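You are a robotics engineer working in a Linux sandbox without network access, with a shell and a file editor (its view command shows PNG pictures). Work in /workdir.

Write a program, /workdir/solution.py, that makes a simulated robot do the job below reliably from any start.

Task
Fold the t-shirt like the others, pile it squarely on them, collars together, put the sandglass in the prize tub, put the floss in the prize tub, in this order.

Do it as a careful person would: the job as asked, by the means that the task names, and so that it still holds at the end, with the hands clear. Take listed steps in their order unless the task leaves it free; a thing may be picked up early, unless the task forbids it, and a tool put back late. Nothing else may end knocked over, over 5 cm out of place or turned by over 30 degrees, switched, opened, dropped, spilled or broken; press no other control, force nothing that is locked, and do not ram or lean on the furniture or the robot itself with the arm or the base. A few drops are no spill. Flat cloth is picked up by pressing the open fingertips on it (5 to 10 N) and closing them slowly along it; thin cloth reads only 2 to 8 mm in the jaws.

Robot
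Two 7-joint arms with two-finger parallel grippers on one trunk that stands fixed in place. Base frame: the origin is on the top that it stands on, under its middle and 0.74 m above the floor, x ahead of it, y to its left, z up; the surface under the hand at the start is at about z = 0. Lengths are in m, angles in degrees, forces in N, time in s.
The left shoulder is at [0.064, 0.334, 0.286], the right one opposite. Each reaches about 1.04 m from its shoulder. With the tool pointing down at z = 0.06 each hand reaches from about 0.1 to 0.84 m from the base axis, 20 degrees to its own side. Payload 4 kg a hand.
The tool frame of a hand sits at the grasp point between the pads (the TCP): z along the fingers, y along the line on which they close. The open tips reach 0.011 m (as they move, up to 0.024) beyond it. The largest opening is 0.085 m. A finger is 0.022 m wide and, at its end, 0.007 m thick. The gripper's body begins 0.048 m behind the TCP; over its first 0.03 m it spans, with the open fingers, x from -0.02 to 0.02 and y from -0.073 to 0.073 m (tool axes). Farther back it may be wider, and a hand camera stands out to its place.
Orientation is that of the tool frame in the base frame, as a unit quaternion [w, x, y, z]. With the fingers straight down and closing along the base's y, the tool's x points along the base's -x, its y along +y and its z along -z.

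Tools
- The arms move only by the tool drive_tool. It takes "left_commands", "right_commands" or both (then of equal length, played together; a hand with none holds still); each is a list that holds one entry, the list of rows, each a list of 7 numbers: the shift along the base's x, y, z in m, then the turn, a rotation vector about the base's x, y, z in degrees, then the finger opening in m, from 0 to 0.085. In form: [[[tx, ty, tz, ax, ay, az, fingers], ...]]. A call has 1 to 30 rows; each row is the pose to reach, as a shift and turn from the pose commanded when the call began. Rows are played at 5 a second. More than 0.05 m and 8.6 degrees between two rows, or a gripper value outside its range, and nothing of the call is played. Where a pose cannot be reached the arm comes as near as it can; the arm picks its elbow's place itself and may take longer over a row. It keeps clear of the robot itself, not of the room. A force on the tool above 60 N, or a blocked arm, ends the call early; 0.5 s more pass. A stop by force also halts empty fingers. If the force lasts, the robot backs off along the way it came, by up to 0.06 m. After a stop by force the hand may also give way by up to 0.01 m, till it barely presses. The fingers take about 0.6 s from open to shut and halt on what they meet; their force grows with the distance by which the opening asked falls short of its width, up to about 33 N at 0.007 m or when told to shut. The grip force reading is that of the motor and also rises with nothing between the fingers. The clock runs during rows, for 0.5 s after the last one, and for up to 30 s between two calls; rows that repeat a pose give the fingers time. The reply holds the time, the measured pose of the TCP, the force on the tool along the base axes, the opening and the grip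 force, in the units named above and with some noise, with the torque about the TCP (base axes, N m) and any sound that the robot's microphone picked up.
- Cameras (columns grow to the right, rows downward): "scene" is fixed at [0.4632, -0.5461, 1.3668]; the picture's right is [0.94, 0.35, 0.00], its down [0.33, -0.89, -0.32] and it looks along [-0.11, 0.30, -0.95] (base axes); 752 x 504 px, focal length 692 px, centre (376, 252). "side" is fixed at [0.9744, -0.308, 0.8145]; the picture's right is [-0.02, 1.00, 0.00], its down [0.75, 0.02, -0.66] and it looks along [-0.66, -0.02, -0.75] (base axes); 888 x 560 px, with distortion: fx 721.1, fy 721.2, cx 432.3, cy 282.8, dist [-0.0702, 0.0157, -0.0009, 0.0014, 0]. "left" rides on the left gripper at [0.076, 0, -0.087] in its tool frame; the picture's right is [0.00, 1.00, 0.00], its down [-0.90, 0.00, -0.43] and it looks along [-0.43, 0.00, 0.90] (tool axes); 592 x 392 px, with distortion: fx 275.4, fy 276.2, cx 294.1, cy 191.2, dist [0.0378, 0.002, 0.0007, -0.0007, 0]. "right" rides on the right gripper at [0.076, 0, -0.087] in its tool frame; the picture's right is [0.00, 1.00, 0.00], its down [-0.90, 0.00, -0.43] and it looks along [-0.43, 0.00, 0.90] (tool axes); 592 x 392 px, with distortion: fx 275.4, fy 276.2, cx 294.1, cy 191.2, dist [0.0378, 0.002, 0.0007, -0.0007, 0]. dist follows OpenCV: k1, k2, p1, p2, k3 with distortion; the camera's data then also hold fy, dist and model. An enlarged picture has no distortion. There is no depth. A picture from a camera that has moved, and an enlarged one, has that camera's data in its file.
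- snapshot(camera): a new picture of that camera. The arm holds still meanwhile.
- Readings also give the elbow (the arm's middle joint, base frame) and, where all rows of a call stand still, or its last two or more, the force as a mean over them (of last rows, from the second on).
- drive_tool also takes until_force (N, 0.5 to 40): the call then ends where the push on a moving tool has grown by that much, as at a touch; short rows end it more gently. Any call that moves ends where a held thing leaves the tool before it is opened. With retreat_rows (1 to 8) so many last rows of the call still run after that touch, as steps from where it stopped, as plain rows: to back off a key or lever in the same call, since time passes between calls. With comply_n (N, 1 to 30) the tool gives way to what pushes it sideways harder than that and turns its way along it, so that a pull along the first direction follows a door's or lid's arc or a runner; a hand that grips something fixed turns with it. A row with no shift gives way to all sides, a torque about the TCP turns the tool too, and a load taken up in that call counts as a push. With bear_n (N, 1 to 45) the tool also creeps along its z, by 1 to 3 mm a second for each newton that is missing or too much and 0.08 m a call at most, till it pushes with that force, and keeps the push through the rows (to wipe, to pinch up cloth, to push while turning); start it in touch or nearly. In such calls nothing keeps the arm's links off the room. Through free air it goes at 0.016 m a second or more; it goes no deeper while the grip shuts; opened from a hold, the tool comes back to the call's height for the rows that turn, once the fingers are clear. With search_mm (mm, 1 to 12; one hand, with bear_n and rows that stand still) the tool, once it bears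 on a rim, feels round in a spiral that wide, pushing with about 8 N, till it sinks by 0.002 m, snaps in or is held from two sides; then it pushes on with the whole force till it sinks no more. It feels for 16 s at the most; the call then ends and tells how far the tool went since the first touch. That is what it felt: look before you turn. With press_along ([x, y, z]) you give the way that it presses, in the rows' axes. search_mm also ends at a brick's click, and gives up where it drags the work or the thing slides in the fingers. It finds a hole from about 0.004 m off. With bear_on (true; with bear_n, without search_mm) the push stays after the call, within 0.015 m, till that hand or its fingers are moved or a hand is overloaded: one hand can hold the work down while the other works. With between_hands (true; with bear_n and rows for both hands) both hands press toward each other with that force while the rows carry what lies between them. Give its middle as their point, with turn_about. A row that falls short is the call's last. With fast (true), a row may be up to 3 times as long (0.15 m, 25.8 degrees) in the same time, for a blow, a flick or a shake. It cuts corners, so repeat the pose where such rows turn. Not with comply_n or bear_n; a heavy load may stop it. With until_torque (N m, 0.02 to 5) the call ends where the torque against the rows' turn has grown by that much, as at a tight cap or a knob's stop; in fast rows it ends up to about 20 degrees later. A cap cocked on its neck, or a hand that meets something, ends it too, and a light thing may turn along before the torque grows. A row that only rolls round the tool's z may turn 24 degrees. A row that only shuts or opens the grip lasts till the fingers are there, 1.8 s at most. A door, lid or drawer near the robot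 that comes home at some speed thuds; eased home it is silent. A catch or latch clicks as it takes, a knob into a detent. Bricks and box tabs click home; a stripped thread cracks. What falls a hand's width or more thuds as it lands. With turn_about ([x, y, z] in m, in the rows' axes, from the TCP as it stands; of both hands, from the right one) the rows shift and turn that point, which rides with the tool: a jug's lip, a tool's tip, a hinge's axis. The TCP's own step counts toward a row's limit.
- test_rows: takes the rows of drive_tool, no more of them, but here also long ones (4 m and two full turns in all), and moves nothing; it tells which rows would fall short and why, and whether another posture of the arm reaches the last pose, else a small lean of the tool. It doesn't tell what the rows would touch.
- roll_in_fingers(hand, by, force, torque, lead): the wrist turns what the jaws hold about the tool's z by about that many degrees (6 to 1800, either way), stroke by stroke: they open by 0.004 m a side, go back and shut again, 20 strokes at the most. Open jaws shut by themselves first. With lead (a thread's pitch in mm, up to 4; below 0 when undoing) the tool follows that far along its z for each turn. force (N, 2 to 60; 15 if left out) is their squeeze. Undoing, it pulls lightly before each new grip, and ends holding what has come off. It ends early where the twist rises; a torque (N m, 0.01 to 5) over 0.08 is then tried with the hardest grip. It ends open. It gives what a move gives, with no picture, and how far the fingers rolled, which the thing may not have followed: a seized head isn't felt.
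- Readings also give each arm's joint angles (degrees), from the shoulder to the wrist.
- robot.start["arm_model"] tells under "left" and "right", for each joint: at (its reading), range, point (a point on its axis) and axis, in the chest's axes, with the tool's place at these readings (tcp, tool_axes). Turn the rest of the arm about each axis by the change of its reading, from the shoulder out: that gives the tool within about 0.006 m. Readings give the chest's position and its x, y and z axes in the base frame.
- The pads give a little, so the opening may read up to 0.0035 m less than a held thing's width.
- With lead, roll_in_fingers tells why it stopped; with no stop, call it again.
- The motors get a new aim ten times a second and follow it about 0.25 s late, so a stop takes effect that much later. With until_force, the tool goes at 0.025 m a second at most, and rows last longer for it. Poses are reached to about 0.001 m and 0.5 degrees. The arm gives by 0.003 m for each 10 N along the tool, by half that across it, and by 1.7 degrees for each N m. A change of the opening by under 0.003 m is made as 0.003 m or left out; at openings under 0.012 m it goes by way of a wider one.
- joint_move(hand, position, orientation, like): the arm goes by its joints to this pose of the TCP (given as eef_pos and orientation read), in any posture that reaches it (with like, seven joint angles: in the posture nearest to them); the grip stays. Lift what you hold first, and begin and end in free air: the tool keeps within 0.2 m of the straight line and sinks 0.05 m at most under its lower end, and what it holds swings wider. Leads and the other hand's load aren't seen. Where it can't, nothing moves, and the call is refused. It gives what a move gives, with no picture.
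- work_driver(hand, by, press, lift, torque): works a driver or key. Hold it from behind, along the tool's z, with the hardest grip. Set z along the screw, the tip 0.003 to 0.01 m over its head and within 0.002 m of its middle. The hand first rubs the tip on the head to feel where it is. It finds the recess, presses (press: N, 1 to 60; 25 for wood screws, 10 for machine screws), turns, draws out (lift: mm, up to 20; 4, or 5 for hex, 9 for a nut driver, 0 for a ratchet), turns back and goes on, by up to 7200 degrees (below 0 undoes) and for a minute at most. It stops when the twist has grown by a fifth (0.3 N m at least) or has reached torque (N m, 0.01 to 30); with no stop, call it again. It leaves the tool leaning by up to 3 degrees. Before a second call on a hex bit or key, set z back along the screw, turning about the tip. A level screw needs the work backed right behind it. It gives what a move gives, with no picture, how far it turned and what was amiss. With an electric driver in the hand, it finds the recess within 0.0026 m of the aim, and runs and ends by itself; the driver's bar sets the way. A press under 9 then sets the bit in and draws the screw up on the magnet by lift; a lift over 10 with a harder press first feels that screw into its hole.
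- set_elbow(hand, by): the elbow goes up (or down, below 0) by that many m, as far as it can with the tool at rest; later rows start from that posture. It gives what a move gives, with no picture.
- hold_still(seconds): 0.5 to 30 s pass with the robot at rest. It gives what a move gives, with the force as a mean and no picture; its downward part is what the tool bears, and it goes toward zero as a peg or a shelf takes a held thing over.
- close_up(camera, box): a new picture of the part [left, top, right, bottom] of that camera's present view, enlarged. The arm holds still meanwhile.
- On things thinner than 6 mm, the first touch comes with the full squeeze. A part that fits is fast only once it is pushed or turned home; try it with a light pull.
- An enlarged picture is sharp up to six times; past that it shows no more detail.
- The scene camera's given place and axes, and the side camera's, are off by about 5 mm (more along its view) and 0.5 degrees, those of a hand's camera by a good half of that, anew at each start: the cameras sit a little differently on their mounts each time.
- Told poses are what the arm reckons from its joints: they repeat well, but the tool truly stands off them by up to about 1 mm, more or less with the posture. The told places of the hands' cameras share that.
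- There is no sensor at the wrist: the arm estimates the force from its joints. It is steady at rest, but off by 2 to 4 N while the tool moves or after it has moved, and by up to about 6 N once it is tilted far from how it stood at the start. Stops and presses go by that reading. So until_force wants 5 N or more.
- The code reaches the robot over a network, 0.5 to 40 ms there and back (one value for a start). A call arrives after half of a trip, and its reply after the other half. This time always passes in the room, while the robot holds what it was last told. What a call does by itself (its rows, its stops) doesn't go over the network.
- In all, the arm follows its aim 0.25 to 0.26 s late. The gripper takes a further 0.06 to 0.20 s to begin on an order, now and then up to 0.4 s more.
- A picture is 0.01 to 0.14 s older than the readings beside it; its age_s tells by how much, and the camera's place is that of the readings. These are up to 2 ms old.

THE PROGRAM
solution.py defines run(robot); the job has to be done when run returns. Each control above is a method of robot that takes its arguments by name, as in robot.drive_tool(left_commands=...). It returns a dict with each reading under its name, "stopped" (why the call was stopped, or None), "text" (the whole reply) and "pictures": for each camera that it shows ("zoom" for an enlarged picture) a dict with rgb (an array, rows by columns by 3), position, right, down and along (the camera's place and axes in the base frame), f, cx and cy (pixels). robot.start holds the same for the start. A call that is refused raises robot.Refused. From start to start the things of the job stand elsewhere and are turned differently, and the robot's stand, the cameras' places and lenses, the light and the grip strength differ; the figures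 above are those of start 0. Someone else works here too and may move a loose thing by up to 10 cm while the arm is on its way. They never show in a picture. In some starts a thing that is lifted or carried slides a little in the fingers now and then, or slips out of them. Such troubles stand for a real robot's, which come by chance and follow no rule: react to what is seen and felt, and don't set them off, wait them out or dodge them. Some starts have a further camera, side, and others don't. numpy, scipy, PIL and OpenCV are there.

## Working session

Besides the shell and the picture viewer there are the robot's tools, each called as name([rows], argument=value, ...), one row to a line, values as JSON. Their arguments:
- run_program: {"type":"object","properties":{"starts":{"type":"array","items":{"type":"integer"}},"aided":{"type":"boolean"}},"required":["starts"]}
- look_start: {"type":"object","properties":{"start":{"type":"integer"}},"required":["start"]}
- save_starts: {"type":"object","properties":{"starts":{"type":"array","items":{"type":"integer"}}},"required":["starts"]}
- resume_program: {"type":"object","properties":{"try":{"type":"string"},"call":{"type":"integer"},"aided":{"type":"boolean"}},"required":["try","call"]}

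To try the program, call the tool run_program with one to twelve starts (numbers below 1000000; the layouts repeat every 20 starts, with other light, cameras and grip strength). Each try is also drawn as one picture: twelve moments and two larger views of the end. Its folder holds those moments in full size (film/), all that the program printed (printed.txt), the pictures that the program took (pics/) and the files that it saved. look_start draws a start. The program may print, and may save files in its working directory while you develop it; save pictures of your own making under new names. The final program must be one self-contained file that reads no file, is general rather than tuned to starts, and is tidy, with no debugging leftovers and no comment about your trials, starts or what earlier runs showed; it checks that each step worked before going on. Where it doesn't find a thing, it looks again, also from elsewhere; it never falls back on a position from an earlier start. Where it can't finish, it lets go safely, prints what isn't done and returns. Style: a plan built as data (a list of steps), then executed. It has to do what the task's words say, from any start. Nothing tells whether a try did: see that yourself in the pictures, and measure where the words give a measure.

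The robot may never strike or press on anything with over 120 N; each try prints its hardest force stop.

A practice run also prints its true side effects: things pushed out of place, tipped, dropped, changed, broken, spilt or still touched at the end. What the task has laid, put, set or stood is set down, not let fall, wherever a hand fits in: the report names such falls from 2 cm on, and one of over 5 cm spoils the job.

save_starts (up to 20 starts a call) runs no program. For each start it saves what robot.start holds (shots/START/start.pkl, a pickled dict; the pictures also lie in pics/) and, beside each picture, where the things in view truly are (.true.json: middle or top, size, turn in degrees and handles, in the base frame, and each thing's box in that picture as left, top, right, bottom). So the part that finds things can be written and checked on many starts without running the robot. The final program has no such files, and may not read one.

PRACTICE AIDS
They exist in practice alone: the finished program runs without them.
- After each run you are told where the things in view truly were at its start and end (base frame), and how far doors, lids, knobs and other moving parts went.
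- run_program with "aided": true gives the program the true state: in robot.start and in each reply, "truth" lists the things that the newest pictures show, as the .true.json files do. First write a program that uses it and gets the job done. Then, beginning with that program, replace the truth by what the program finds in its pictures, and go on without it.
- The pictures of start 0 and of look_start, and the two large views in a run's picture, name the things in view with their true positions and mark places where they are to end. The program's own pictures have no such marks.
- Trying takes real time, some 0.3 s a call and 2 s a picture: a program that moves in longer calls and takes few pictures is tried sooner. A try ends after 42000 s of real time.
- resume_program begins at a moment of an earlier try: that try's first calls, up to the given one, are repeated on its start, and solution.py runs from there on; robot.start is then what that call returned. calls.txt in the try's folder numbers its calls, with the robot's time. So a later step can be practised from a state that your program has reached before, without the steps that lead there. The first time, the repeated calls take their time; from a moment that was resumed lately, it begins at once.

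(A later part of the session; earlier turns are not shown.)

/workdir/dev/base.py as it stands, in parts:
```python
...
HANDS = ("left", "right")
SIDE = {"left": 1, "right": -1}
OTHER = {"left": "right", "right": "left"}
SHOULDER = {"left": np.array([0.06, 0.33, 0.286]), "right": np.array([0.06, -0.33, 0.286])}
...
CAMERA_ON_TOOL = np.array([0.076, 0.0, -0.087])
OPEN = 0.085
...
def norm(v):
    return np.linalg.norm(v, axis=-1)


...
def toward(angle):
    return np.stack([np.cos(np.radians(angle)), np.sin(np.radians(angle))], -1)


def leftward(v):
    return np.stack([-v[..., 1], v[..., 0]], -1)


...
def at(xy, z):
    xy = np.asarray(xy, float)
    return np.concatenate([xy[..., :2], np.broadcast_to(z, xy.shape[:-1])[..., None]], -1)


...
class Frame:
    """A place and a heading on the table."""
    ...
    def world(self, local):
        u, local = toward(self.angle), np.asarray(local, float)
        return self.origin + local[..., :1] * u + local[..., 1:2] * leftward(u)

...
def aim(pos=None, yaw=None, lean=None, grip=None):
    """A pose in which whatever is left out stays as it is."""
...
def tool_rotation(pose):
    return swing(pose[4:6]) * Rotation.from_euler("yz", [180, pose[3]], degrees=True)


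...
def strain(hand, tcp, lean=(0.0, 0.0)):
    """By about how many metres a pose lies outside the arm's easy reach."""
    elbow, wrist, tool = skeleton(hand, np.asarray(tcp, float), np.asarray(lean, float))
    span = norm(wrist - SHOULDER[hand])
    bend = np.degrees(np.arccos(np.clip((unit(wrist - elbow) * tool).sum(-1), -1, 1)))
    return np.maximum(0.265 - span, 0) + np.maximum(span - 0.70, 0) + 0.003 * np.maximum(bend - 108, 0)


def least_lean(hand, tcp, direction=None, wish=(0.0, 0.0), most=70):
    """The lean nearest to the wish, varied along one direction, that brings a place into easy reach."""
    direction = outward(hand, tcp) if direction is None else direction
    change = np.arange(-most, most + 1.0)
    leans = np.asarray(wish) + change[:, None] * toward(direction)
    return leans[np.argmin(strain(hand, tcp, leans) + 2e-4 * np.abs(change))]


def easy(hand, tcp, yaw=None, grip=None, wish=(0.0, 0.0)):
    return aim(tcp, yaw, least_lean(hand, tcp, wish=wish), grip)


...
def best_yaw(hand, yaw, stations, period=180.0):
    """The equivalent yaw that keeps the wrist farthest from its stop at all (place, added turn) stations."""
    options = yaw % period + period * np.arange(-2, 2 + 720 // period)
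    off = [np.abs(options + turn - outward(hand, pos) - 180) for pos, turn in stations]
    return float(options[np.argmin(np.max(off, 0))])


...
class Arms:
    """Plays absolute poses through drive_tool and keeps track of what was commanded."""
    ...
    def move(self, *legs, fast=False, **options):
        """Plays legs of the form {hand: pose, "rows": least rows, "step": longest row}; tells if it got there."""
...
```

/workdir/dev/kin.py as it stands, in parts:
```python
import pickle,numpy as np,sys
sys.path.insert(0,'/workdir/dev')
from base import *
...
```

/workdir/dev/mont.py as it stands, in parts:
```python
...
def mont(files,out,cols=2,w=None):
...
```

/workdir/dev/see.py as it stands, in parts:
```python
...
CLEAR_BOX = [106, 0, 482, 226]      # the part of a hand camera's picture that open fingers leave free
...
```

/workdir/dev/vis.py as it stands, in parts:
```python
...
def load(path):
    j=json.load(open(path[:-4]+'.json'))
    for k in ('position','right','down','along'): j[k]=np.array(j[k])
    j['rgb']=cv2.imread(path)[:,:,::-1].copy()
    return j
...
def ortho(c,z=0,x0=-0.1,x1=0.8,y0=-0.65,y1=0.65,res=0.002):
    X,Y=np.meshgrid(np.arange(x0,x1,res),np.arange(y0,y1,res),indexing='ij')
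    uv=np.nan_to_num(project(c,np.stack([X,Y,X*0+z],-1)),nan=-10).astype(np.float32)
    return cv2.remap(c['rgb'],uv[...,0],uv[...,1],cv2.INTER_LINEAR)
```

```bash
cd /workdir; cat dev/see.py; echo -----; cat dev/dbg.py; echo -----; cat dev/mk.sh; echo ----; cat dev/vis.py; echo -----; cat dev/e5.py
```

```text
# ---------------------------------------------------------------- top views
# A top view is the table seen from straight above: rows run along x, columns along y.

RES = 0.001
MAP_CORNER, MAP_SHAPE = np.array([0.0, -0.75]), (850, 1500)
CLEAR_BOX = [106, 0, 482, 226]      # the part of a hand camera's picture that open fingers leave free


def to_cell(xy):
    return (np.asarray(xy)[..., :2] - MAP_CORNER) / RES


def to_table(cell):
    return np.asarray(cell) * RES + MAP_CORNER


def sample(image, xy, order=0):
    return ndimage.map_coordinates(image, np.moveaxis(to_cell(xy), -1, 0), order=order, mode="nearest")


def painted(polygon):
    mask = np.zeros(MAP_SHAPE, np.uint8)
    cv2.fillPoly(mask, [np.round(to_cell(polygon)[:, ::-1]).astype(np.int32)], 1)
    return mask > 0


def distance_to(mask):
    return cv2.distanceTransform((~mask).astype(np.uint8), cv2.DIST_L2, 5) * RES


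def points_of(mask):
    return to_table(np.argwhere(mask))


def area_of(mask):
    return np.count_nonzero(mask) * RES ** 2


def contour_of(mask):
    contours = cv2.findContours(mask.astype(np.uint8), cv2.RETR_EXTERNAL, cv2.CHAIN_APPROX_NONE)[0]
    return to_table(max(contours, key=cv2.contourArea)[:, 0, ::-1])


def blobs(mask, least_area):
    """The connected parts of a mask, largest first."""
    count, labels, stats, _ = cv2.connectedComponentsWithStats(mask.astype(np.uint8))
    order = sorted(range(1, count), key=lambda k: -stats[k, cv2.CC_STAT_AREA])
    return [labels == k for k in order if stats[k, cv2.CC_STAT_AREA] * RES ** 2 >= least_area]


def enclosing_box(points):
    """The least rectangle round some points: its frame, x along the long side, and its two sides."""
    (x, y), (a, b), angle = cv2.minAreaRect(np.asarray(points, np.float32) * 1000)
    return Frame(np.array([x, y]) / 1000, angle if a >= b else angle + 90), max(a, b) / 1000, min(a, b) / 1000


def top_view(pictures, z=0.0):
    """Maps enlarged pictures onto the level z; gives colours and where they are known. Earlier pictures win."""
    rgb, seen = np.zeros(MAP_SHAPE + (3,), np.uint8), np.zeros(MAP_SHAPE, bool)
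    for p in pictures:
        lens = np.array([[p["f"], 0, p["cx"]], [0, p["f"], p["cy"]], [0, 0, 1]])
        plane = np.column_stack([[0, RES, 0], [RES, 0, 0], at(MAP_CORNER, z) - p["position"]])
        warp = lens @ np.array([p["right"], p["down"], p["along"]]) @ plane
        layer, inside = (cv2.warpPerspective(image, warp, MAP_SHAPE[::-1], flags=cv2.INTER_LINEAR | cv2.WARP_INVERSE_MAP)
                         for image in (p["rgb"], np.full(p["rgb"].shape[:2], 255, np.uint8)))
        new = (inside == 255) & ~seen
        rgb[new], seen = layer[new], seen | new
    return rgb, seen


def channels(rgb):
    return cv2.split(cv2.GaussianBlur(rgb, (0, 0), 1.0).astype(np.float32))


def orange(rgb):
    r, g, b = channels(rgb)
    return (r - b > 0.17 * (r + g + b) + 4) & (r > 1.17 * g) & (g > 0.3 * r)


def green(rgb):
    r, g, b = channels(rgb)
    return (g > 1.3 * r + 4) & (g > 1.15 * b + 4)


def purple(rgb):
    r, g, b = channels(rgb)
    return (r > 1.12 * g + 3) & (b > 1.35 * g + 3)


def blue(rgb):
    r, g, b = channels(rgb)
    return (b > 1.85 * r + 5) & (b > 1.32 * g + 3) & (g > 1.15 * r)


def filled(mask):
    return painted(contour_of(mask))


-----

import os, json
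T0 = time.time()
START=int(os.getcwd().split('start')[-1].split('_')[0]) if 'start' in os.getcwd() else -1
def truth(r,name):
    for t in r.get('truth',[]):
        if t['name']==name and 'centre' in t: return t
def LOG(*a):
    with open('log.txt','a') as f: print(*a,file=f)
def P(m,r,tr=False):
    s=truth(r,'orange t-shirt')
    LOG(m,'real',round(time.time()-T0),'clk',r.get('clock'),r['stopped'],*[(h[0],r.get(h+'_eef_pos'),r.get(h+'_ft_force'),r.get(h+'_opening'),[round(j) for j in r[h+'_joint angles']]) for h in HANDS if h+'_opening' in r],
      (s.get('own_corners'),s.get('neck'),s.get('lies_open'),s.get('top_z')) if s and tr else '')
-----
#!/bin/bash
cat "$@" > /workdir/solution.py
----
import pickle,json,cv2,numpy as np
def load(path):
    j=json.load(open(path[:-4]+'.json'))
    for k in ('position','right','down','along'): j[k]=np.array(j[k])
    j['rgb']=cv2.imread(path)[:,:,::-1].copy()
    return j
def project(c,P):
    d=np.asarray(P,float)-c['position']
    z=d@c['along']; z=np.where(z>1e-3,z,np.nan)
    x=d@c['right']/z; y=d@c['down']/z
    if c.get('dist') is not None:
        k1,k2,p1,p2,k3=c['dist']; r=x*x+y*y
        s=1+r*(k1+r*(k2+r*k3))
        x,y=x*s+2*p1*x*y+p2*(r+2*x*x), y*s+p1*(r+2*y*y)+2*p2*x*y
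    return np.stack([c['cx']+c['f']*x,c['cy']+c.get('fy',c['f'])*y],-1)
def ortho(c,z=0,x0=-0.1,x1=0.8,y0=-0.65,y1=0.65,res=0.002):
    X,Y=np.meshgrid(np.arange(x0,x1,res),np.arange(y0,y1,res),indexing='ij')
    uv=np.nan_to_num(project(c,np.stack([X,Y,X*0+z],-1)),nan=-10).astype(np.float32)
    return cv2.remap(c['rgb'],uv[...,0],uv[...,1],cv2.INTER_LINEAR)
-----

def view_pose(xy,z,yaw=180,lean=20):
    pose=aim((0,0,0),yaw,lean*toward(yaw+180),OPEN)
    pose[:3]=at(xy,z)-tool_rot(pose).apply([0.076,0,-0.087])
    return pose
def run(robot):
    A = Arms(robot)
    json.dump(robot.start.get('truth'),open('truth0.json','w'))
    r=A.move({'left':view_pose((0.40,0.24),0.63),'right':view_pose((0.40,-0.24),0.63)},fast=True); P('a',r)
    for h in HANDS:
        robot.snapshot(camera=h)
        r=robot.close_up(camera=h,box=[110,0,482,246])
    r=A.move({'left':view_pose((0.46,0.40),0.42),'right':view_pose((0.46,-0.36),0.42)},fast=True); P('b',r)
    th={}
    for h in HANDS:
        r=robot.close_up(camera=h,box=[110,0,482,246])
        for t in r['truth']: th[t['name']+str(t.get('foot_top_z'))]=t
    json.dump(list(th.values()),open('truth1.json','w'))
```

```bash
cd /workdir; cat dev/e4.py; echo ------; cat dev/e3.py; ls runs/006_start8 runs/006_start8/pics; cat runs/006_start8/calls.txt | cut -c1-200; cat dev/mont.py
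```

```text
def pinch(A,targets,mode,w=0.04):
    r=A.move({h:aim(at(p,0.13),y,(0,0),w) for h,(p,y) in targets.items()},{h:aim(at(p,0.06)) for h,(p,y) in targets.items()},
       {h:aim(at(p,0.029 if mode<2 else 0.0245)) for h,(p,y) in targets.items()},fast=True); P('down',r)
    if mode==0:
        r=A.move({h:aim() for h in targets}|{'rows':2},{h:aim(grip=0) for h in targets},bear_n=7)
    elif mode==1:
        r=A.move({h:aim() for h in targets}|{'rows':2},*[{h:aim(at(p+0.0006*(-1)**i,A.pose[h][2]),grip=g) for h,(p,y) in targets.items()} for i,g in enumerate((w*0.75,w*.5,w*.3,0,0))],bear_n=7)
    else:
        r=A.move({h:aim(grip=0) for h in targets})
    P('pinch%d'%mode,r)
def view(A,h,xy,z,yaw=180):
    lean=25.4*toward(yaw+180)
    pose=aim((0,0,0),yaw,lean,OPEN)
    off=tool_rot(pose).apply([0.076,0,-0.087])
    pose[:3]=at(xy,z)-off
    return pose
def run(robot):
    print('start',T0%10000)
    A = Arms(robot)
    mode=START%3; var=(START//2)%2
    s=shirt(robot.start)
    yc=truth(robot.start,'prize tub')['centre'][1]+0.35
    c=np.array(s['centre'][:2]); oc=np.array(s['own_corners'])[:,:2]
    r=A.move({'left':aim([0.42,0.25,0.35],135),'right':view(A,'right',c+(0.03,0),0.42,225)},fast=True)
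    robot.close_up(camera='right',box=[148,60,444,290])
    d=unit(c-oc[2]); p=oc[2]+0.015*d
    r=A.move({'right':aim([0.35,-0.33,0.35])},fast=True)
    yaw=nearest_turn(heading(d),135,180); phi=heading(d)-yaw
    pinch(A,{'left':(p,yaw)},mode)
    yl=(-90-phi)%360
    r=A.move({'left':aim(at(p,0.15))},{'left':aim([0.40,yc-0.1,0.45],yl,15*toward(-60))},{'left':aim([0.40,yc-0.15,0.60],yl,38*toward(-60)),'rows':2},{'left':aim(),'rows':3},
       {'left':aim([0.40,yc-0.15,0.54]),'rows':1},{'left':aim([0.40,yc+0.25,0.16],yl,(0,0)),'step':0.07},{'right':view(A,'right',(0.40,yc-0.06),0.40,270)},fast=True); P('lay1',r,1)
    robot.close_up(camera='right',box=[148,40,444,270])
    r=robot.snapshot(camera='right'); P('',r,1)
    s=shirt(r); oc=np.array(s['own_corners'])[:,:2]
    k=3 if var==0 else 0
    d=unit(np.array(s['neck' if k==3 else 'centre'][:2])-oc[k]); p=oc[k]+0.015*d
    yaw=nearest_turn(heading(d),225,180); phi=heading(d)-yaw
    pinch(A,{'right':(p,yaw)},mode)
    yr=(90-phi)%360
    half=0.215 if k==3 else 0.225
    r=A.move({'right':aim(at(p,0.16))},{'left':aim([0.35,yc+half,0.42]),'right':aim([0.35,yc-half,0.42],yr),'step':0.08},{'left':aim([0.2,yc+half,0.44]),'right':aim([0.2,yc-half,0.44]),'step':0.06},fast=True); P('stretch',r,1)
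    robot.snapshot(camera='side')
    r=A.move({'left':aim([0.18,yc+half,0.38]),'right':aim([0.18,yc-half,0.38])},{'left':aim([0.50,yc+half,0.08]),'right':aim([0.50,yc-half,0.08]),'step':0.07},
       {'left':aim([0.56,yc+half,0.035]),'right':aim([0.56,yc-half,0.035]),'rows':2},{'left':aim(grip=0.04),'right':aim(grip=0.04)},
       {'left':aim([0.56,yc+half,0.15]),'right':aim([0.56,yc-half,0.15])},{'left':aim([0.45,0.4,0.3]),'right':view(A,'right',(0.42,yc),0.62,200)},fast=True); P('lay2',r,1)
    robot.close_up(camera='right',box=[148,60,444,300])
    r=robot.snapshot(camera='right'); P('',r,1)
    robot.snapshot(camera='side')
    robot.snapshot(camera='scene')
    r=robot.hold_still(seconds=2); P('still',r)
    r=robot.hold_still(seconds=2); P('still',r)
------

def pinch(A,h,xy,yaw,w=0.04):
    r=A.move({h:aim(at(xy,0.15),yaw,(0,0),w)},{h:aim(at(xy,0.05))},{h:aim(at(xy,0.03))},fast=True); P('down',r)
    r=A.move({h:aim(),'rows':3},*[{h:aim(grip=g)} for g in (w*0.66,w*0.33,0,0)],bear_n=7); P('pinch',r)
def run(robot):
    print('start',T0)
    A = Arms(robot)
    print(A.pose)
    s=shirt(robot.start)
    c=np.array(s['centre'][:2]); oc=np.array(s['own_corners'])[:,:2]
    k=np.argmax(np.linalg.norm(oc-c,axis=1))
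    d=unit(c-oc[k]); p=oc[k]+0.015*d
    h='left'
    yaw=nearest_turn(heading(d),135,180)
    pinch(A,h,p,yaw)
    r=A.move({h:aim(at(p,0.15)),'right':aim()},{h:aim([0.42,0,0.45],135,25*toward(-45))},
       {h:aim([0.42,0,0.78],135,70*toward(-45)),'right':aim([0.35,-0.40,0.40],270,(0,60))},fast=True); P('up',r)
    for c in ('side','right'): r=robot.snapshot(camera=c)
    P('hang',r,1)
    r=A.move(*[{h:aim([0.42,0,z])} for z in (0.70,0.78,0.70,0.78)],{h:aim(),'rows':2},fast=True); P('shake',r)
    for c in ('side','right'): r=robot.snapshot(camera=c)
    P('hang',r,1)
runs/006_start8:
calls.txt
film
film.png
pics
printed.txt
solution.py

runs/006_start8/pics:
000_left.json
000_left.png
000_right.json
000_right.png
000_scene.json
000_scene.png
000_side.json
000_side.png
002_zoom.json
002_zoom.png
009_zoom.json
009_zoom.png
010_right.json
010_right.png
015_side.json
015_side.png
018_zoom.json
018_zoom.png
019_right.json
019_right.png
020_side.json
020_side.png
021_scene.json
021_scene.png
1 3.5 s drive_tool
2 3.5 s close_up
3 5.2 s drive_tool
4 7.2 s drive_tool
5 9.7 s drive_tool
6 17.6 s drive_tool
7 17.7 s close_up
8 17.7 s snapshot
9 19.4 s drive_tool
10 20.6 s drive_tool
11 23.1 s drive_tool
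12 23.1 s snapshot
13 29.9 s drive_tool
14 29.9 s close_up
15 30.0 s snapshot
16 30.0 s snapshot
17 30.1 s snapshot
18 32.6 s hold_still
19 35.2 s hold_still
import sys,cv2,numpy as np,os
def mont(files,out,cols=2,w=None):
    ims=[cv2.imread(f) if isinstance(f,str) else f for f in files]
    w=w or max(i.shape[1] for i in ims)
    ims=[cv2.resize(i,(w,int(i.shape[0]*w/i.shape[1])),interpolation=cv2.INTER_AREA) for i in ims]
    h=max(i.shape[0] for i in ims)
    ims=[np.vstack([i,np.zeros((h-i.shape[0],w,3),np.uint8)]) for i in ims]
    for i,f in zip(ims,files):
        if isinstance(f,str): cv2.putText(i,os.path.basename(f)[:-4],(4,14),0,0.45,(0,0,255),1)
    while len(ims)%cols: ims.append(ims[0]*0)
    cv2.imwrite(out,np.vstack([np.hstack(ims[i:i+cols]) for i in range(0,len(ims),cols)]))
if __name__=='__main__':
    mont(sys.argv[3:],'/workdir/v/m.png',int(sys.argv[1]),int(sys.argv[2]))
```

View /workdir/start0/pics/000_scene.png

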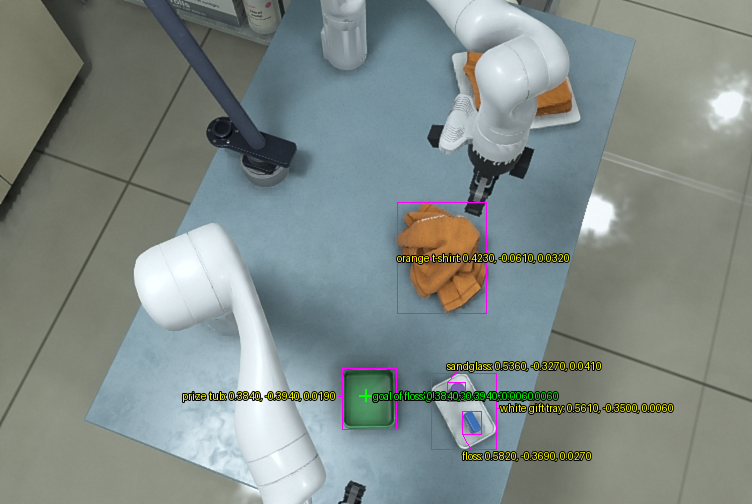

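```bash
cd /workdir; python3 dev/mont.py 4 440 $(for s in 0 1 2 3 5 6 7 8; do ls runs/006_start$s/pics/*zoom.png | tail -2; done)
```

```text
(no output)
```

View /workdir/v/m.png

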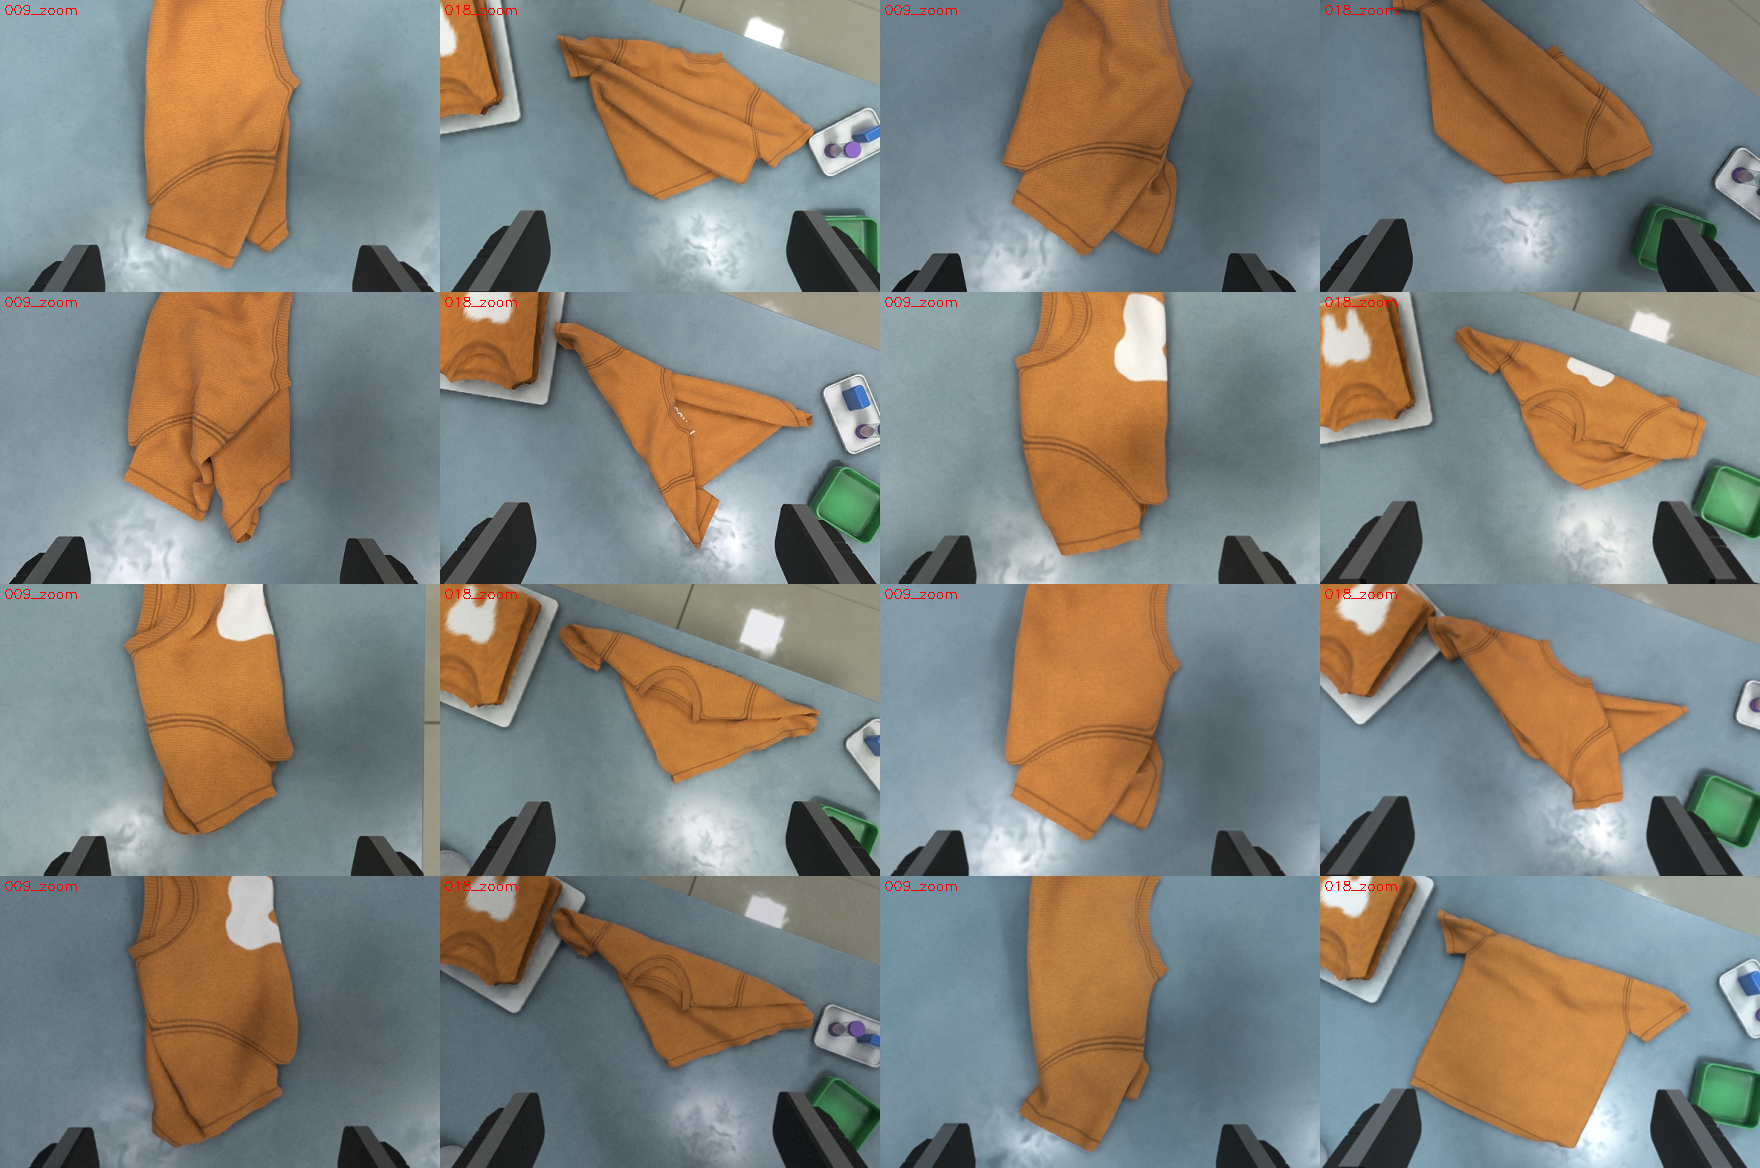

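```bash
cd /workdir; tail -4 runs/006_start8/printed.txt | cut -c1-900; cat shots/8/pics/000_scene.true.json | python3 -c "
import json,sys
for t in json.load(sys.stdin): print(t)
" | cut -c1-900; python3 - <<'E'
import sys; sys.path.insert(0,'dev')
from vis import *
c=load('runs/006_start8/pics/018_zoom.png')
o=ortho(c,0.004,0.1,0.75,-0.45,0.55,0.001)
for x in np.arange(0.1,0.75,0.1): cv2.line(o,(0,int(round((x-0.1)*1000))),(1000,int(round((x-0.1)*1000))),(255,255,255),1); cv2.putText(o,'%.1f'%x,(0,int((x-0.1)*1000)+12),0,0.4,(255,0,0))
for y in np.arange(-0.4,0.55,0.1): cv2.line(o,(int(round((y+0.45)*1000)),0),(int(round((y+0.45)*1000)),650),(255,255,255),1); cv2.putText(o,'%.1f'%y,(int((y+0.45)*1000),640),0,0.4,(255,0,0))
cv2.imwrite('v/o.png',o[:,:,::-1])
E
```

```text
lay2 real 546 clk 29.9 None ('l', [0.4502, 0.3997, 0.3], [-0.7, 0.1, -1.1], 0.0403) ('r', [0.3911, -0.0105, 0.5077], [0.8, -0.4, 0.5], 0.0847) ([[0.259, -0.12, 0.002], [0.26, 0.192, 0.006], [0.562, 0.235, 0.012], [0.566, -0.23, 0.008]], [0.499, 0.002, 0.002], 0.79, 0.031)
 real 547 clk None None ([[0.259, -0.12, 0.002], [0.26, 0.192, 0.006], [0.562, 0.235, 0.012], [0.566, -0.23, 0.008]], [0.499, 0.002, 0.002], 0.79, 0.031)
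still real 551 clk 32.6 None ('l', [0.4501, 0.3997, 0.3], [-0.7, 0.1, -1.0], 0.0403) ('r', [0.3912, -0.0105, 0.5079], [0.7, -0.3, 0.6], 0.0847) 
still real 554 clk 35.2 None ('l', [0.4501, 0.3997, 0.3], [-0.7, 0.1, -1.0], 0.0403) ('r', [0.3912, -0.0105, 0.5079], [0.8, -0.3, 0.6], 0.0847) 
time_s
things
```

View /workdir/v/o.png

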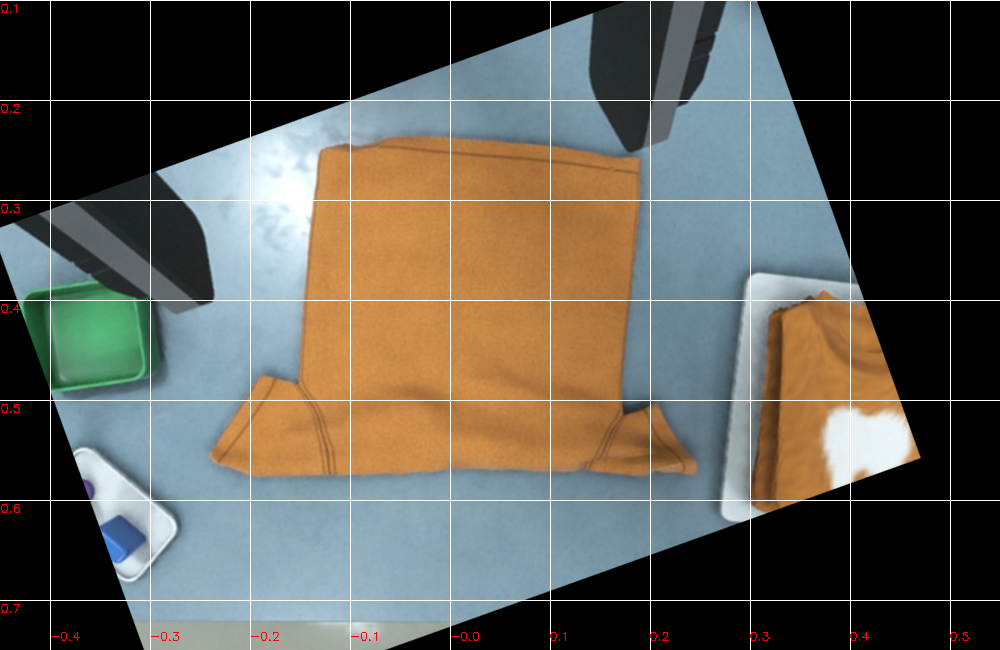

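```bash
cd /workdir; python3 - <<'E'
import json,glob,numpy as np
exec(open('dev/base.py').read())
rows=[]
def get(ts):
    d={}
    for t in ts:
        if 'centre' in t: d.setdefault(t['name'],t)
    return d
for s in range(20):
    ts=[]
    for f in glob.glob(f'shots/{s}/pics/*.true.json'): ts+=json.load(open(f))['things']
    d=get(ts)
    if s==0: print({k:{a:b for a,b in v.items() if a!='box'} for k,v in d.items() if 'shirt' in k or 'board' in k})
    pl=[v for k,v in d.items() if 'folded' in k or 'pile' in k]
    if not pl: print(s,list(d)); continue
    rows.append((s,pl[0]))
for s,p in rows:
    c=np.array(p['centre'][:2]); yaw=p.get('yaw',p.get('turn_deg',p.get('yaw_deg')))
    F=Frame(c,yaw-90)
    r=F.world([0.10,-0.06]); l=F.world([0.10,0.06])
    out=[]
    for h,q in (('right',r),('left',l)):
        t=at(q,0.085); ln=least_lean(h,t); out+=[round(float(norm(q-SHOULDER[h][:2])),2),round(float(norm(ln))),round(float(strain(h,t,ln)),3)]
    print(s,c,yaw,out)
E
```

```text
{'orange t-shirt': {'name': 'orange t-shirt', 'centre': [0.423, -0.061, 0.032], 'corners': [[0.352, 0.039, 0.004], [0.322, -0.01, 0.004], [0.471, -0.178, 0.008], [0.522, -0.105, 0.002]], 'top_z': 0.111, 'own_corners': [[0.344, -0.065, 0.001], [0.416, -0.057, 0.001], [0.472, -0.159, 0.001], [0.368, 0.016, 0.001]], 'lies_open': 0.2, 'neck': [0.507, -0.083, 0.005]}}
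0 ['orange t-shirt', 'sandglass', 'floss', 'prize tub', 'white gift tray']
1 ['orange t-shirt', 'sandglass', 'floss', 'prize tub', 'white gift tray']
3 ['orange t-shirt', 'sandglass', 'floss', 'prize tub', 'white gift tray']
4 ['orange t-shirt', 'sandglass', 'floss', 'prize tub', 'white gift tray']
5 ['orange t-shirt', 'sandglass', 'floss', 'prize tub', 'white gift tray']
6 ['orange t-shirt', 'sandglass', 'floss', 'prize tub', 'white gift tray']
7 ['orange t-shirt', 'sandglass', 'floss', 'prize tub', 'white gift tray']
8 ['orange t-shirt', 'sandglass', 'floss', 'prize tub', 'white gift tray']
10 ['orange t-shirt', 'sandglass', 'floss', 'prize tub', 'white gift tray']
11 ['orange t-shirt', 'sandglass', 'floss', 'prize tub', 'white gift tray']
12 ['orange t-shirt', 'sandglass', 'floss', 'white gift tray', 'prize tub']
13 ['orange t-shirt', 'sandglass', 'floss', 'white gift tray', 'prize tub']
14 ['orange t-shirt', 'sandglass', 'floss', 'prize tub', 'white gift tray']
15 ['orange t-shirt', 'sandglass', 'floss', 'prize tub', 'white gift tray']
16 ['orange t-shirt', 'sandglass', 'floss', 'white gift tray', 'prize tub']
17 ['orange t-shirt', 'sandglass', 'floss', 'prize tub', 'white gift tray']
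18 ['orange t-shirt', 'sandglass', 'floss', 'prize tub', 'white gift tray']
19 ['orange t-shirt', 'sandglass', 'floss', 'prize tub', 'white gift tray']
2 [0.524 0.34 ] 102.0 [0.85, 31, 0.0, 0.56, 0, 0.0]
9 [0.49  0.302] 82.0 [0.76, 14, 0.0, 0.54, 0, 0.0]
```

```bash
cd /workdir; python3 - <<'E'
import json,glob,numpy as np
exec(open('dev/base.py').read())
first=True
for f in sorted(glob.glob('runs/007_start*/truth1.json')):
    ts=json.load(open(f))
    if first: 
        for t in ts: print({a:b for a,b in t.items() if a!='box'})
        first=False
    pl=[v for v in ts if 'folded' in v['name'] or 'pile' in v['name']]
    pl=[p for p in pl if 'centre' in p]
    if not pl: print(f,'none'); continue
    p=pl[0]
    c=np.array(p['centre'][:2]); yaw=p.get('yaw',p.get('turn_deg',p.get('yaw_deg')))
    F=Frame(c,yaw-90)
    r=F.world([0.10,-0.06]); l=F.world([0.10,0.06])
    out=[]
    for h,q in (('right',r),('left',l)):
        t=at(q,0.085); ln=least_lean(h,t); out+=[round(float(norm(q-SHOULDER[h][:2])),2),round(float(norm(ln))),round(float(strain(h,t,ln)),3)]
    print(f[9:17],c,yaw,out)
E
```

```text
{'name': 'orange t-shirt', 'centre': [0.423, -0.061, 0.032], 'corners': [[0.352, 0.039, 0.004], [0.322, -0.01, 0.004], [0.471, -0.178, 0.008], [0.522, -0.105, 0.002]], 'top_z': 0.111, 'own_corners': [[0.344, -0.065, 0.001], [0.416, -0.057, 0.001], [0.472, -0.159, 0.001], [0.368, 0.016, 0.001]], 'lies_open': 0.2, 'neck': [0.507, -0.083, 0.005]}
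{'name': 'sandglass', 'centre': [0.536, -0.327, 0.041], 'size': [0.027, 0.027, 0.07], 'yaw': -43.0, 'tilt': 0, 'foot_top_z': [0.006, 0.076]}
{'name': 'prize tub', 'top': [0.384, -0.394, 0.006], 'size': [0.104, 0.094], 'yaw': 111.0}
{'name': 'floss', 'centre': [0.582, -0.369, 0.027], 'size': [0.04, 0.018, 0.042], 'yaw': -43.0, 'tilt': 0, 'foot_top_z': [0.006, 0.048]}
{'name': 'folded orange t-shirt', 'centre': [0.447, 0.373, 0.041], 'size': [0.189, 0.229, 0.021], 'yaw': 121.0, 'tilt': 0, 'foot_top_z': [0.031, 0.052]}
{'name': 'folded orange t-shirt', 'centre': [0.451, 0.375, 0.02], 'size': [0.189, 0.229, 0.021], 'yaw': 119.0, 'tilt': 0, 'foot_top_z': [0.008, 0.032]}
{'name': 'prize tub', 'centre': [0.384, -0.394, 0.019], 'size': [0.11, 0.1, 0.037], 'yaw': 111.0, 'tilt': 0, 'foot_top_z': [0.0, 0.037]}
{'name': 'white pile board', 'centre': [0.451, 0.372, 0.005], 'size': [0.22, 0.25, 0.01], 'yaw': 120.0, 'tilt': 0, 'foot_top_z': [0.0, 0.01]}
{'name': 'white gift tray', 'centre': [0.561, -0.35, 0.006], 'size': [0.13, 0.08, 0.011], 'yaw': -43.0, 'tilt': 0, 'foot_top_z': [0.0, 0.011]}
{'name': 'locker six door', 'centre': [0.194, 0.728, 0.367], 'handles': [[0.09, 0.684, 0.32]], 'moves': 'turns', 'axis': [0.0, 0.0, 1.0], 'pivot': [0.338, 0.72, 0.218], 'now': 0.0, 'shut_open': [0.0, 88.0]}
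start20/ [0.447 0.373] 121.0 [0.86, 33, 0.0, 0.47, 0, 0.0]
start21/ [0.533 0.475] 91.0 [0.94, 52, 0.0, 0.61, 0, 0.0]
start22/ [0.524 0.34 ] 102.0 [0.85, 31, 0.0, 0.56, 0, 0.0]
start23/ [0.449 0.323] 121.0 [0.83, 25, 0.0, 0.45, 0, 0.0]
start25/ [0.478 0.419] 89.0 [0.86, 32, 0.0, 0.54, 0, 0.0]
start27/ [0.509 0.4  ] 80.0 [0.85, 29, 0.0, 0.57, 0, 0.0]
start30/ [0.483 0.369] 66.0 [0.78, 16, 0.0, 0.54, 0, 0.0]
start32/ [0.405 0.326] 95.0 [0.75, 12, 0.0, 0.44, 0, 0.0]
start33/ [0.416 0.409] 121.0 [0.88, 36, 0.0, 0.45, 0, 0.0]
start34/ [0.514 0.419] 120.0 [0.94, 51, 0.0, 0.55, 0, 0.0]
start37/ [0.494 0.514] 107.0 [0.98, 68, 0.0, 0.58, 0, 0.0]
start39/ [0.578 0.425] 89.0 [0.93, 48, 0.0, 0.64, 0, 0.0]
```

```bash
cd /workdir; cat > dev/dbg.py <<'E'

import os, json, time
T0 = time.time()
START=int(os.getcwd().split('start')[-1].split('_')[0]) if 'start' in os.getcwd() else -1
RUN=int(os.path.basename(os.getcwd())[:3]) if 'start' in os.getcwd() else -1
def truth(r,name):
    for t in r.get('truth',[]):
        if t['name']==name and 'centre' in t: return t
def LOG(*a):
    with open('log.txt','a') as f: print(*a,file=f)
def P(m,r,tr=False):
    s=truth(r,'orange t-shirt')
    LOG(m,'real',round(time.time()-T0),'clk',r.get('clock'),r['stopped'],*[(h[0],r.get(h+'_eef_pos'),r.get(h+'_ft_force'),r.get(h+'_opening'),[round(j) for j in r[h+'_joint angles']]) for h in HANDS if h+'_opening' in r],
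      (s.get('own_corners'),s.get('neck'),s.get('lies_open'),s.get('top_z')) if s and tr else '')
E
cat > dev/e6.py <<'E'

def view_pose(xy,z,yaw=180,lean=20):
    pose=aim((0,0,0),yaw,lean*toward(yaw+180),OPEN)
    pose[:3]=at(xy,z)-tool_rotation(pose).apply(CAMERA_ON_TOOL)
    return pose
def pinch(A,targets,w=0.04,shift=None):
    A.move({h:easy(h,at(p,0.13),y,w) for h,(p,y) in targets.items()},{h:easy(h,at(p,0.06)) for h,(p,y) in targets.items()},
       {h:easy(h,at(p,0.029)) for h,(p,y) in targets.items()},fast=True); P('down',A.last)
    sh={h:(shift[h] if shift else np.zeros(2)) for h in targets}
    A.move({h:aim() for h in targets}|{'rows':2},*[{h:aim(at(p+0.0006*(-1)**i+sh[h]*(1-g/w),A.pose[h][2]),grip=g) for h,(p,y) in targets.items()} for i,g in enumerate((w*0.75,w*.5,w*.3,0,0))],bear_n=7)
    P('pinch',A.last)
def look(robot,A,xy,z=0.6,hand='right'):
    o=OTHER[hand]
    A.move({hand:view_pose(xy,z),o:aim([0.40,SIDE[o]*0.36,0.33],180-SIDE[o]*20,(0,0))},fast=True)
    r=robot.close_up(camera=hand,box=CLEAR_BOX); P('look',r,1)
    return truth(r,'orange t-shirt')
def run(robot):
    A=Arms(robot)
    LOG('begin',time.time())
    oc=np.array([[0.259, -0.12], [0.26, 0.192]])
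    oc=np.array([[0.245,-0.13],[0.257,0.19]])
    g={'right':oc[0]+(0.012,0.012),'left':oc[1]+(0.012,-0.012)}
    A.move({'left':aim([0.3,0.2,0.3]),'right':aim([0.3,-0.15,0.3])},fast=True)
    yr=best_yaw('right',45,[(g['right'],0)]); yl=best_yaw('left',-45,[(g['left'],0)])
    LOG(yr,yl)
    pinch(A,{'right':(g['right'],yr),'left':(g['left'],yl)})
    yc=0.0; half=0.145
    def both(x,z,**k): return {h:easy(h,np.array([x,yc+SIDE[h]*half,z])) for h in HANDS}|k
    A.move({h:aim(at(g[h],0.10)) for h in HANDS},both(0.50,0.40,step=0.08),both(0.64,0.46,step=0.06),both(0.64,0.46,rows=2),both(0.63,0.41),both(0.30,0.08,step=0.06),both(0.25,0.035,rows=2),
        {h:aim(grip=0.04) for h in HANDS},both(0.25,0.15),fast=True); P('laid',A.last)
    look(robot,A,(0.34,0.0))
    robot.snapshot(camera='side')
    robot.hold_still(seconds=0.5)
E
dev/mk.sh dev/base.py dev/see.py dev/dbg.py dev/e6.py; python3 -c "import solution"
```

```text
(no output)
```

resume_program(try="006_start8", call=17, aided=true)

```text
start 8: the program ran to its end; ended at 55 s after 8 calls; force stops 0; side effects: none; picture: runs/008_start8/film.png
truly, at the start (base frame, m): orange t-shirt middle [0.473, -0.011, 0.032], its own corners (two of the hem, then the upper outer ends) [[0.394, -0.015, 0.001], [0.466, -0.007, 0.001], [0.522, -0.109, 0.001], [0.418, 0.066, 0.001]], the middle of its top edge [0.557, -0.033, 0.005], 20% lying open; sandglass middle [0.595, -0.368, 0.041], turned 50.0 degrees; prize tub top [0.437, -0.35, 0.006], turned 99.0 degrees; floss middle [0.635, -0.321, 0.027], turned 50.0 degrees; prize tub middle [0.437, -0.35, 0.019], turned 99.0 degrees; white gift tray middle [0.617, -0.342, 0.006], turned 50.0 degrees
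truly, at the end (base frame, m): orange t-shirt middle [0.454, -0.002, 0.006], its own corners (two of the hem, then the upper outer ends) [[0.243, -0.148, 0.002], [0.235, 0.158, 0.009], [0.526, 0.166, 0.006], [0.542, -0.145, 0.001]], the middle of its top edge [0.65, -0.007, 0.002], 89% lying open; sandglass middle [0.595, -0.368, 0.041], turned 50.0 degrees; prize tub top [0.437, -0.35, 0.006], turned 99.0 degrees; floss middle [0.635, -0.321, 0.027], turned 50.0 degrees; folded orange t-shirt middle [0.505, 0.397, 0.041], turned 85.0 degrees; folded orange t-shirt middle [0.507, 0.398, 0.02], turned 82.0 degrees; white pile board middle [0.508, 0.394, 0.005], turned 84.0 degrees; locker six door middle [0.244, 0.778, 0.367], turned to 0.0 degrees (shut 0.0, open 88.0)
truly, parts that move: locker six door turns from 0 (shut) to 88 (open) degrees: 0 at the start, 0 to 0 on the way, 0 at the end
```

```bash
cd /workdir; cat runs/008_start8/log.txt; cat runs/008_start8/calls.txt | tail -9; ls runs/008_start8/pics; python3 dev/mont.py 2 700 runs/008_start8/pics/*zoom.png runs/008_start8/pics/*side.png
```

```text
begin 1798847208.4714918
225.0 135.0
down real 297 clk 37.8 None ('l', [0.2686, 0.178, 0.0287], [-0.5, 0.0, 0.2], 0.0403, [36, 30, 0, 140, 0, 11, 9]) ('r', [0.2568, -0.1175, 0.0299], [1.5, -0.7, 2.0], 0.0403, [56, 31, 12, 136, -26, 14, 24]) 
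pinch real 352 clk 44.5 None ('l', [0.2693, 0.1773, 0.0262], [-1.5, -0.9, 6.9], 0.0027, [35, 31, -1, 141, 1, 9, 9]) ('r', [0.2573, -0.1174, 0.0254], [2.6, 0.5, 6.6], 0.0046, [55, 32, 11, 136, -26, 13, 25]) 
laid real 408 clk 51.5 None ('l', [0.2506, 0.1462, 0.1479], [-0.6, 0.3, -0.9], 0.0395, [44, 9, 0, 132, 1, 39, 0]) ('r', [0.2499, -0.1443, 0.1477], [0.6, -0.8, -2.8], 0.0403, [71, 10, 31, 132, -8, 40, 12]) 
look real 411 clk None None ([[0.243, -0.148, 0.002], [0.235, 0.158, 0.009], [0.526, 0.166, 0.006], [0.542, -0.145, 0.001]], [0.65, -0.007, 0.002], 0.89, 0.031)
17 30.1 s snapshot
18 32.9 s drive_tool
19 37.8 s drive_tool
20 44.5 s drive_tool
21 51.5 s drive_tool
22 53.8 s drive_tool
23 53.8 s close_up
24 53.9 s snapshot
25 55.0 s hold_still
022_scene.json
022_scene.png
031_zoom.json
031_zoom.png
032_side.json
032_side.png
```

View /workdir/v/m.png

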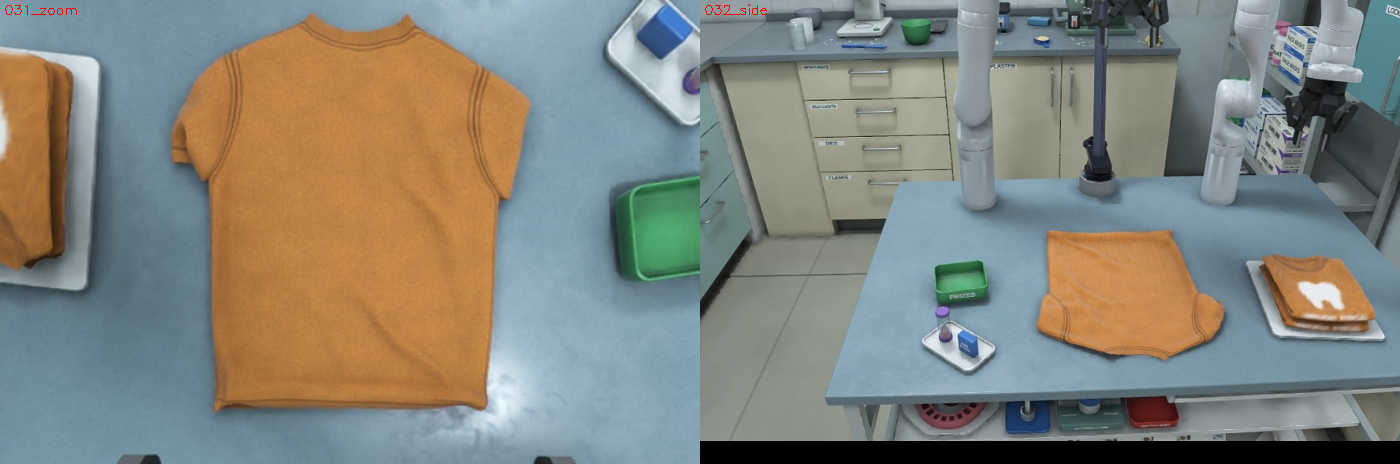

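```bash
cd /workdir; cat > dev/ov.py <<'E'
import sys; sys.path.insert(0,'/workdir/dev')
from vis import *
from mont import mont
def ov(f,x0=0.1,x1=0.75,y0=-0.35,y1=0.35,z=0.004,res=0.001):
    c=load(f)
    o=ortho(c,z,x0,x1,y0,y1,res)[:,:,::-1].copy()
    g=o.copy()
    for x in np.arange(np.ceil(x0*10)/10,x1,0.1): r=int(round((x-x0)/res)); cv2.line(g,(0,r),(2000,r),(255,255,255),1); cv2.putText(o,'%.1f'%x,(0,r+12),0,0.4,(0,0,255))
    for y in np.arange(np.ceil(y0*10)/10,y1,0.1): r=int(round((y-y0)/res)); cv2.line(g,(r,0),(r,2000),(255,255,255),1); cv2.putText(o,'%.1f'%y,(r,o.shape[0]-6),0,0.4,(0,0,255))
    o=cv2.addWeighted(o,0.7,g,0.3,0)
    cv2.putText(o,f.replace('runs/','').replace('pics/','')[:-4],(40,14),0,0.45,(0,0,255))
    return o
if __name__=='__main__':
    box=[float(v) for v in sys.argv[3].split(',')]
    mont([ov(f,*box) for f in sys.argv[4:]],'/workdir/v/m.png',int(sys.argv[1]),int(sys.argv[2]))
E
python3 dev/ov.py 1 900 0.15,0.7,-0.3,0.3 runs/008_start8/pics/031_zoom.png
```

```text
(no output)
```

View /workdir/v/m.png

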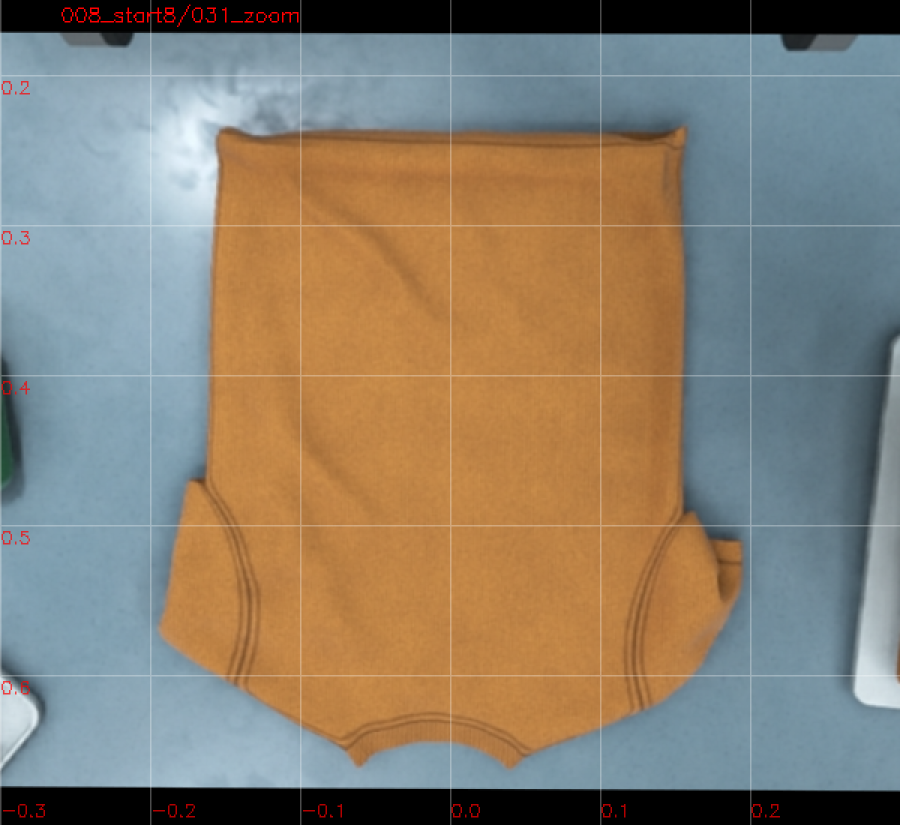

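```bash
cd /workdir; python3 - <<'E'
s=open('dev/e6.py').read()
head=s[:s.index('def run(robot):')]
open('dev/ecommon.py','w').write(head)
E
cat > dev/e7.py <<'E'
def side_fold(robot,A,F,side,pts,w,inner,line=0.09):
    # pts: hand -> (a,b) edge point ; inner: how far inside the edge the inner finger's face stands
    inward=-side*leftward(toward(F.angle))
    g={h:F.world(p)+inward*(inner-w/2) for h,p in pts.items()}
    end={h:F.world((p[0],side*(2*line-(abs(p[1])-inner)))) for h,p in pts.items()}
    yaw={h:best_yaw(h,F.angle,[(g[h],0),(end[h],0)]) for h in pts}; LOG(yaw)
    A.move({h:easy(h,at(g[h],0.2),yaw[h],w) for h in pts},fast=True)
    pinch(A,{h:(g[h],yaw[h]) for h in pts},w,{h:inward*w/2 for h in pts})
    s={h:A.pose[h][:2].copy() for h in pts}
    legs=[]
    for t in np.radians([30,60,90,120,150,180]):
        legs.append({h:easy(h,at((s[h]+end[h])/2+(s[h]-end[h])/2*np.cos(t),0.028+0.01*t/np.pi+0.8*np.sin(t)*norm(s[h]-end[h])/2)) for h in pts})
    A.move(*legs,{h:aim() for h in pts},fast=True); P('over',A.last)
    robot.snapshot(camera='side')
    A.move({h:aim(grip=0.025) for h in pts},{h:easy(h,at(end[h],0.12)) for h in pts},fast=True); P('up',A.last)
def run(robot):
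    A=Arms(robot)
    F=Frame(np.array([0.236,0.0]),-1.0)
    side_fold(robot,A,F,-1,{'left':(0.018,-0.155),'right':(0.325,-0.185)},0.04,0.028)
    look(robot,A,(0.34,0.0))
    side_fold(robot,A,F,1,{'right':(0.018,0.156),'left':(0.30,0.195)},0.03,0.036)
    look(robot,A,(0.34,0.0))
    robot.snapshot(camera='side')
    robot.hold_still(seconds=0.5)
E
dev/mk.sh dev/base.py dev/see.py dev/dbg.py dev/ecommon.py dev/e7.py; python3 -c "import solution"
```

```text
(no output)
```

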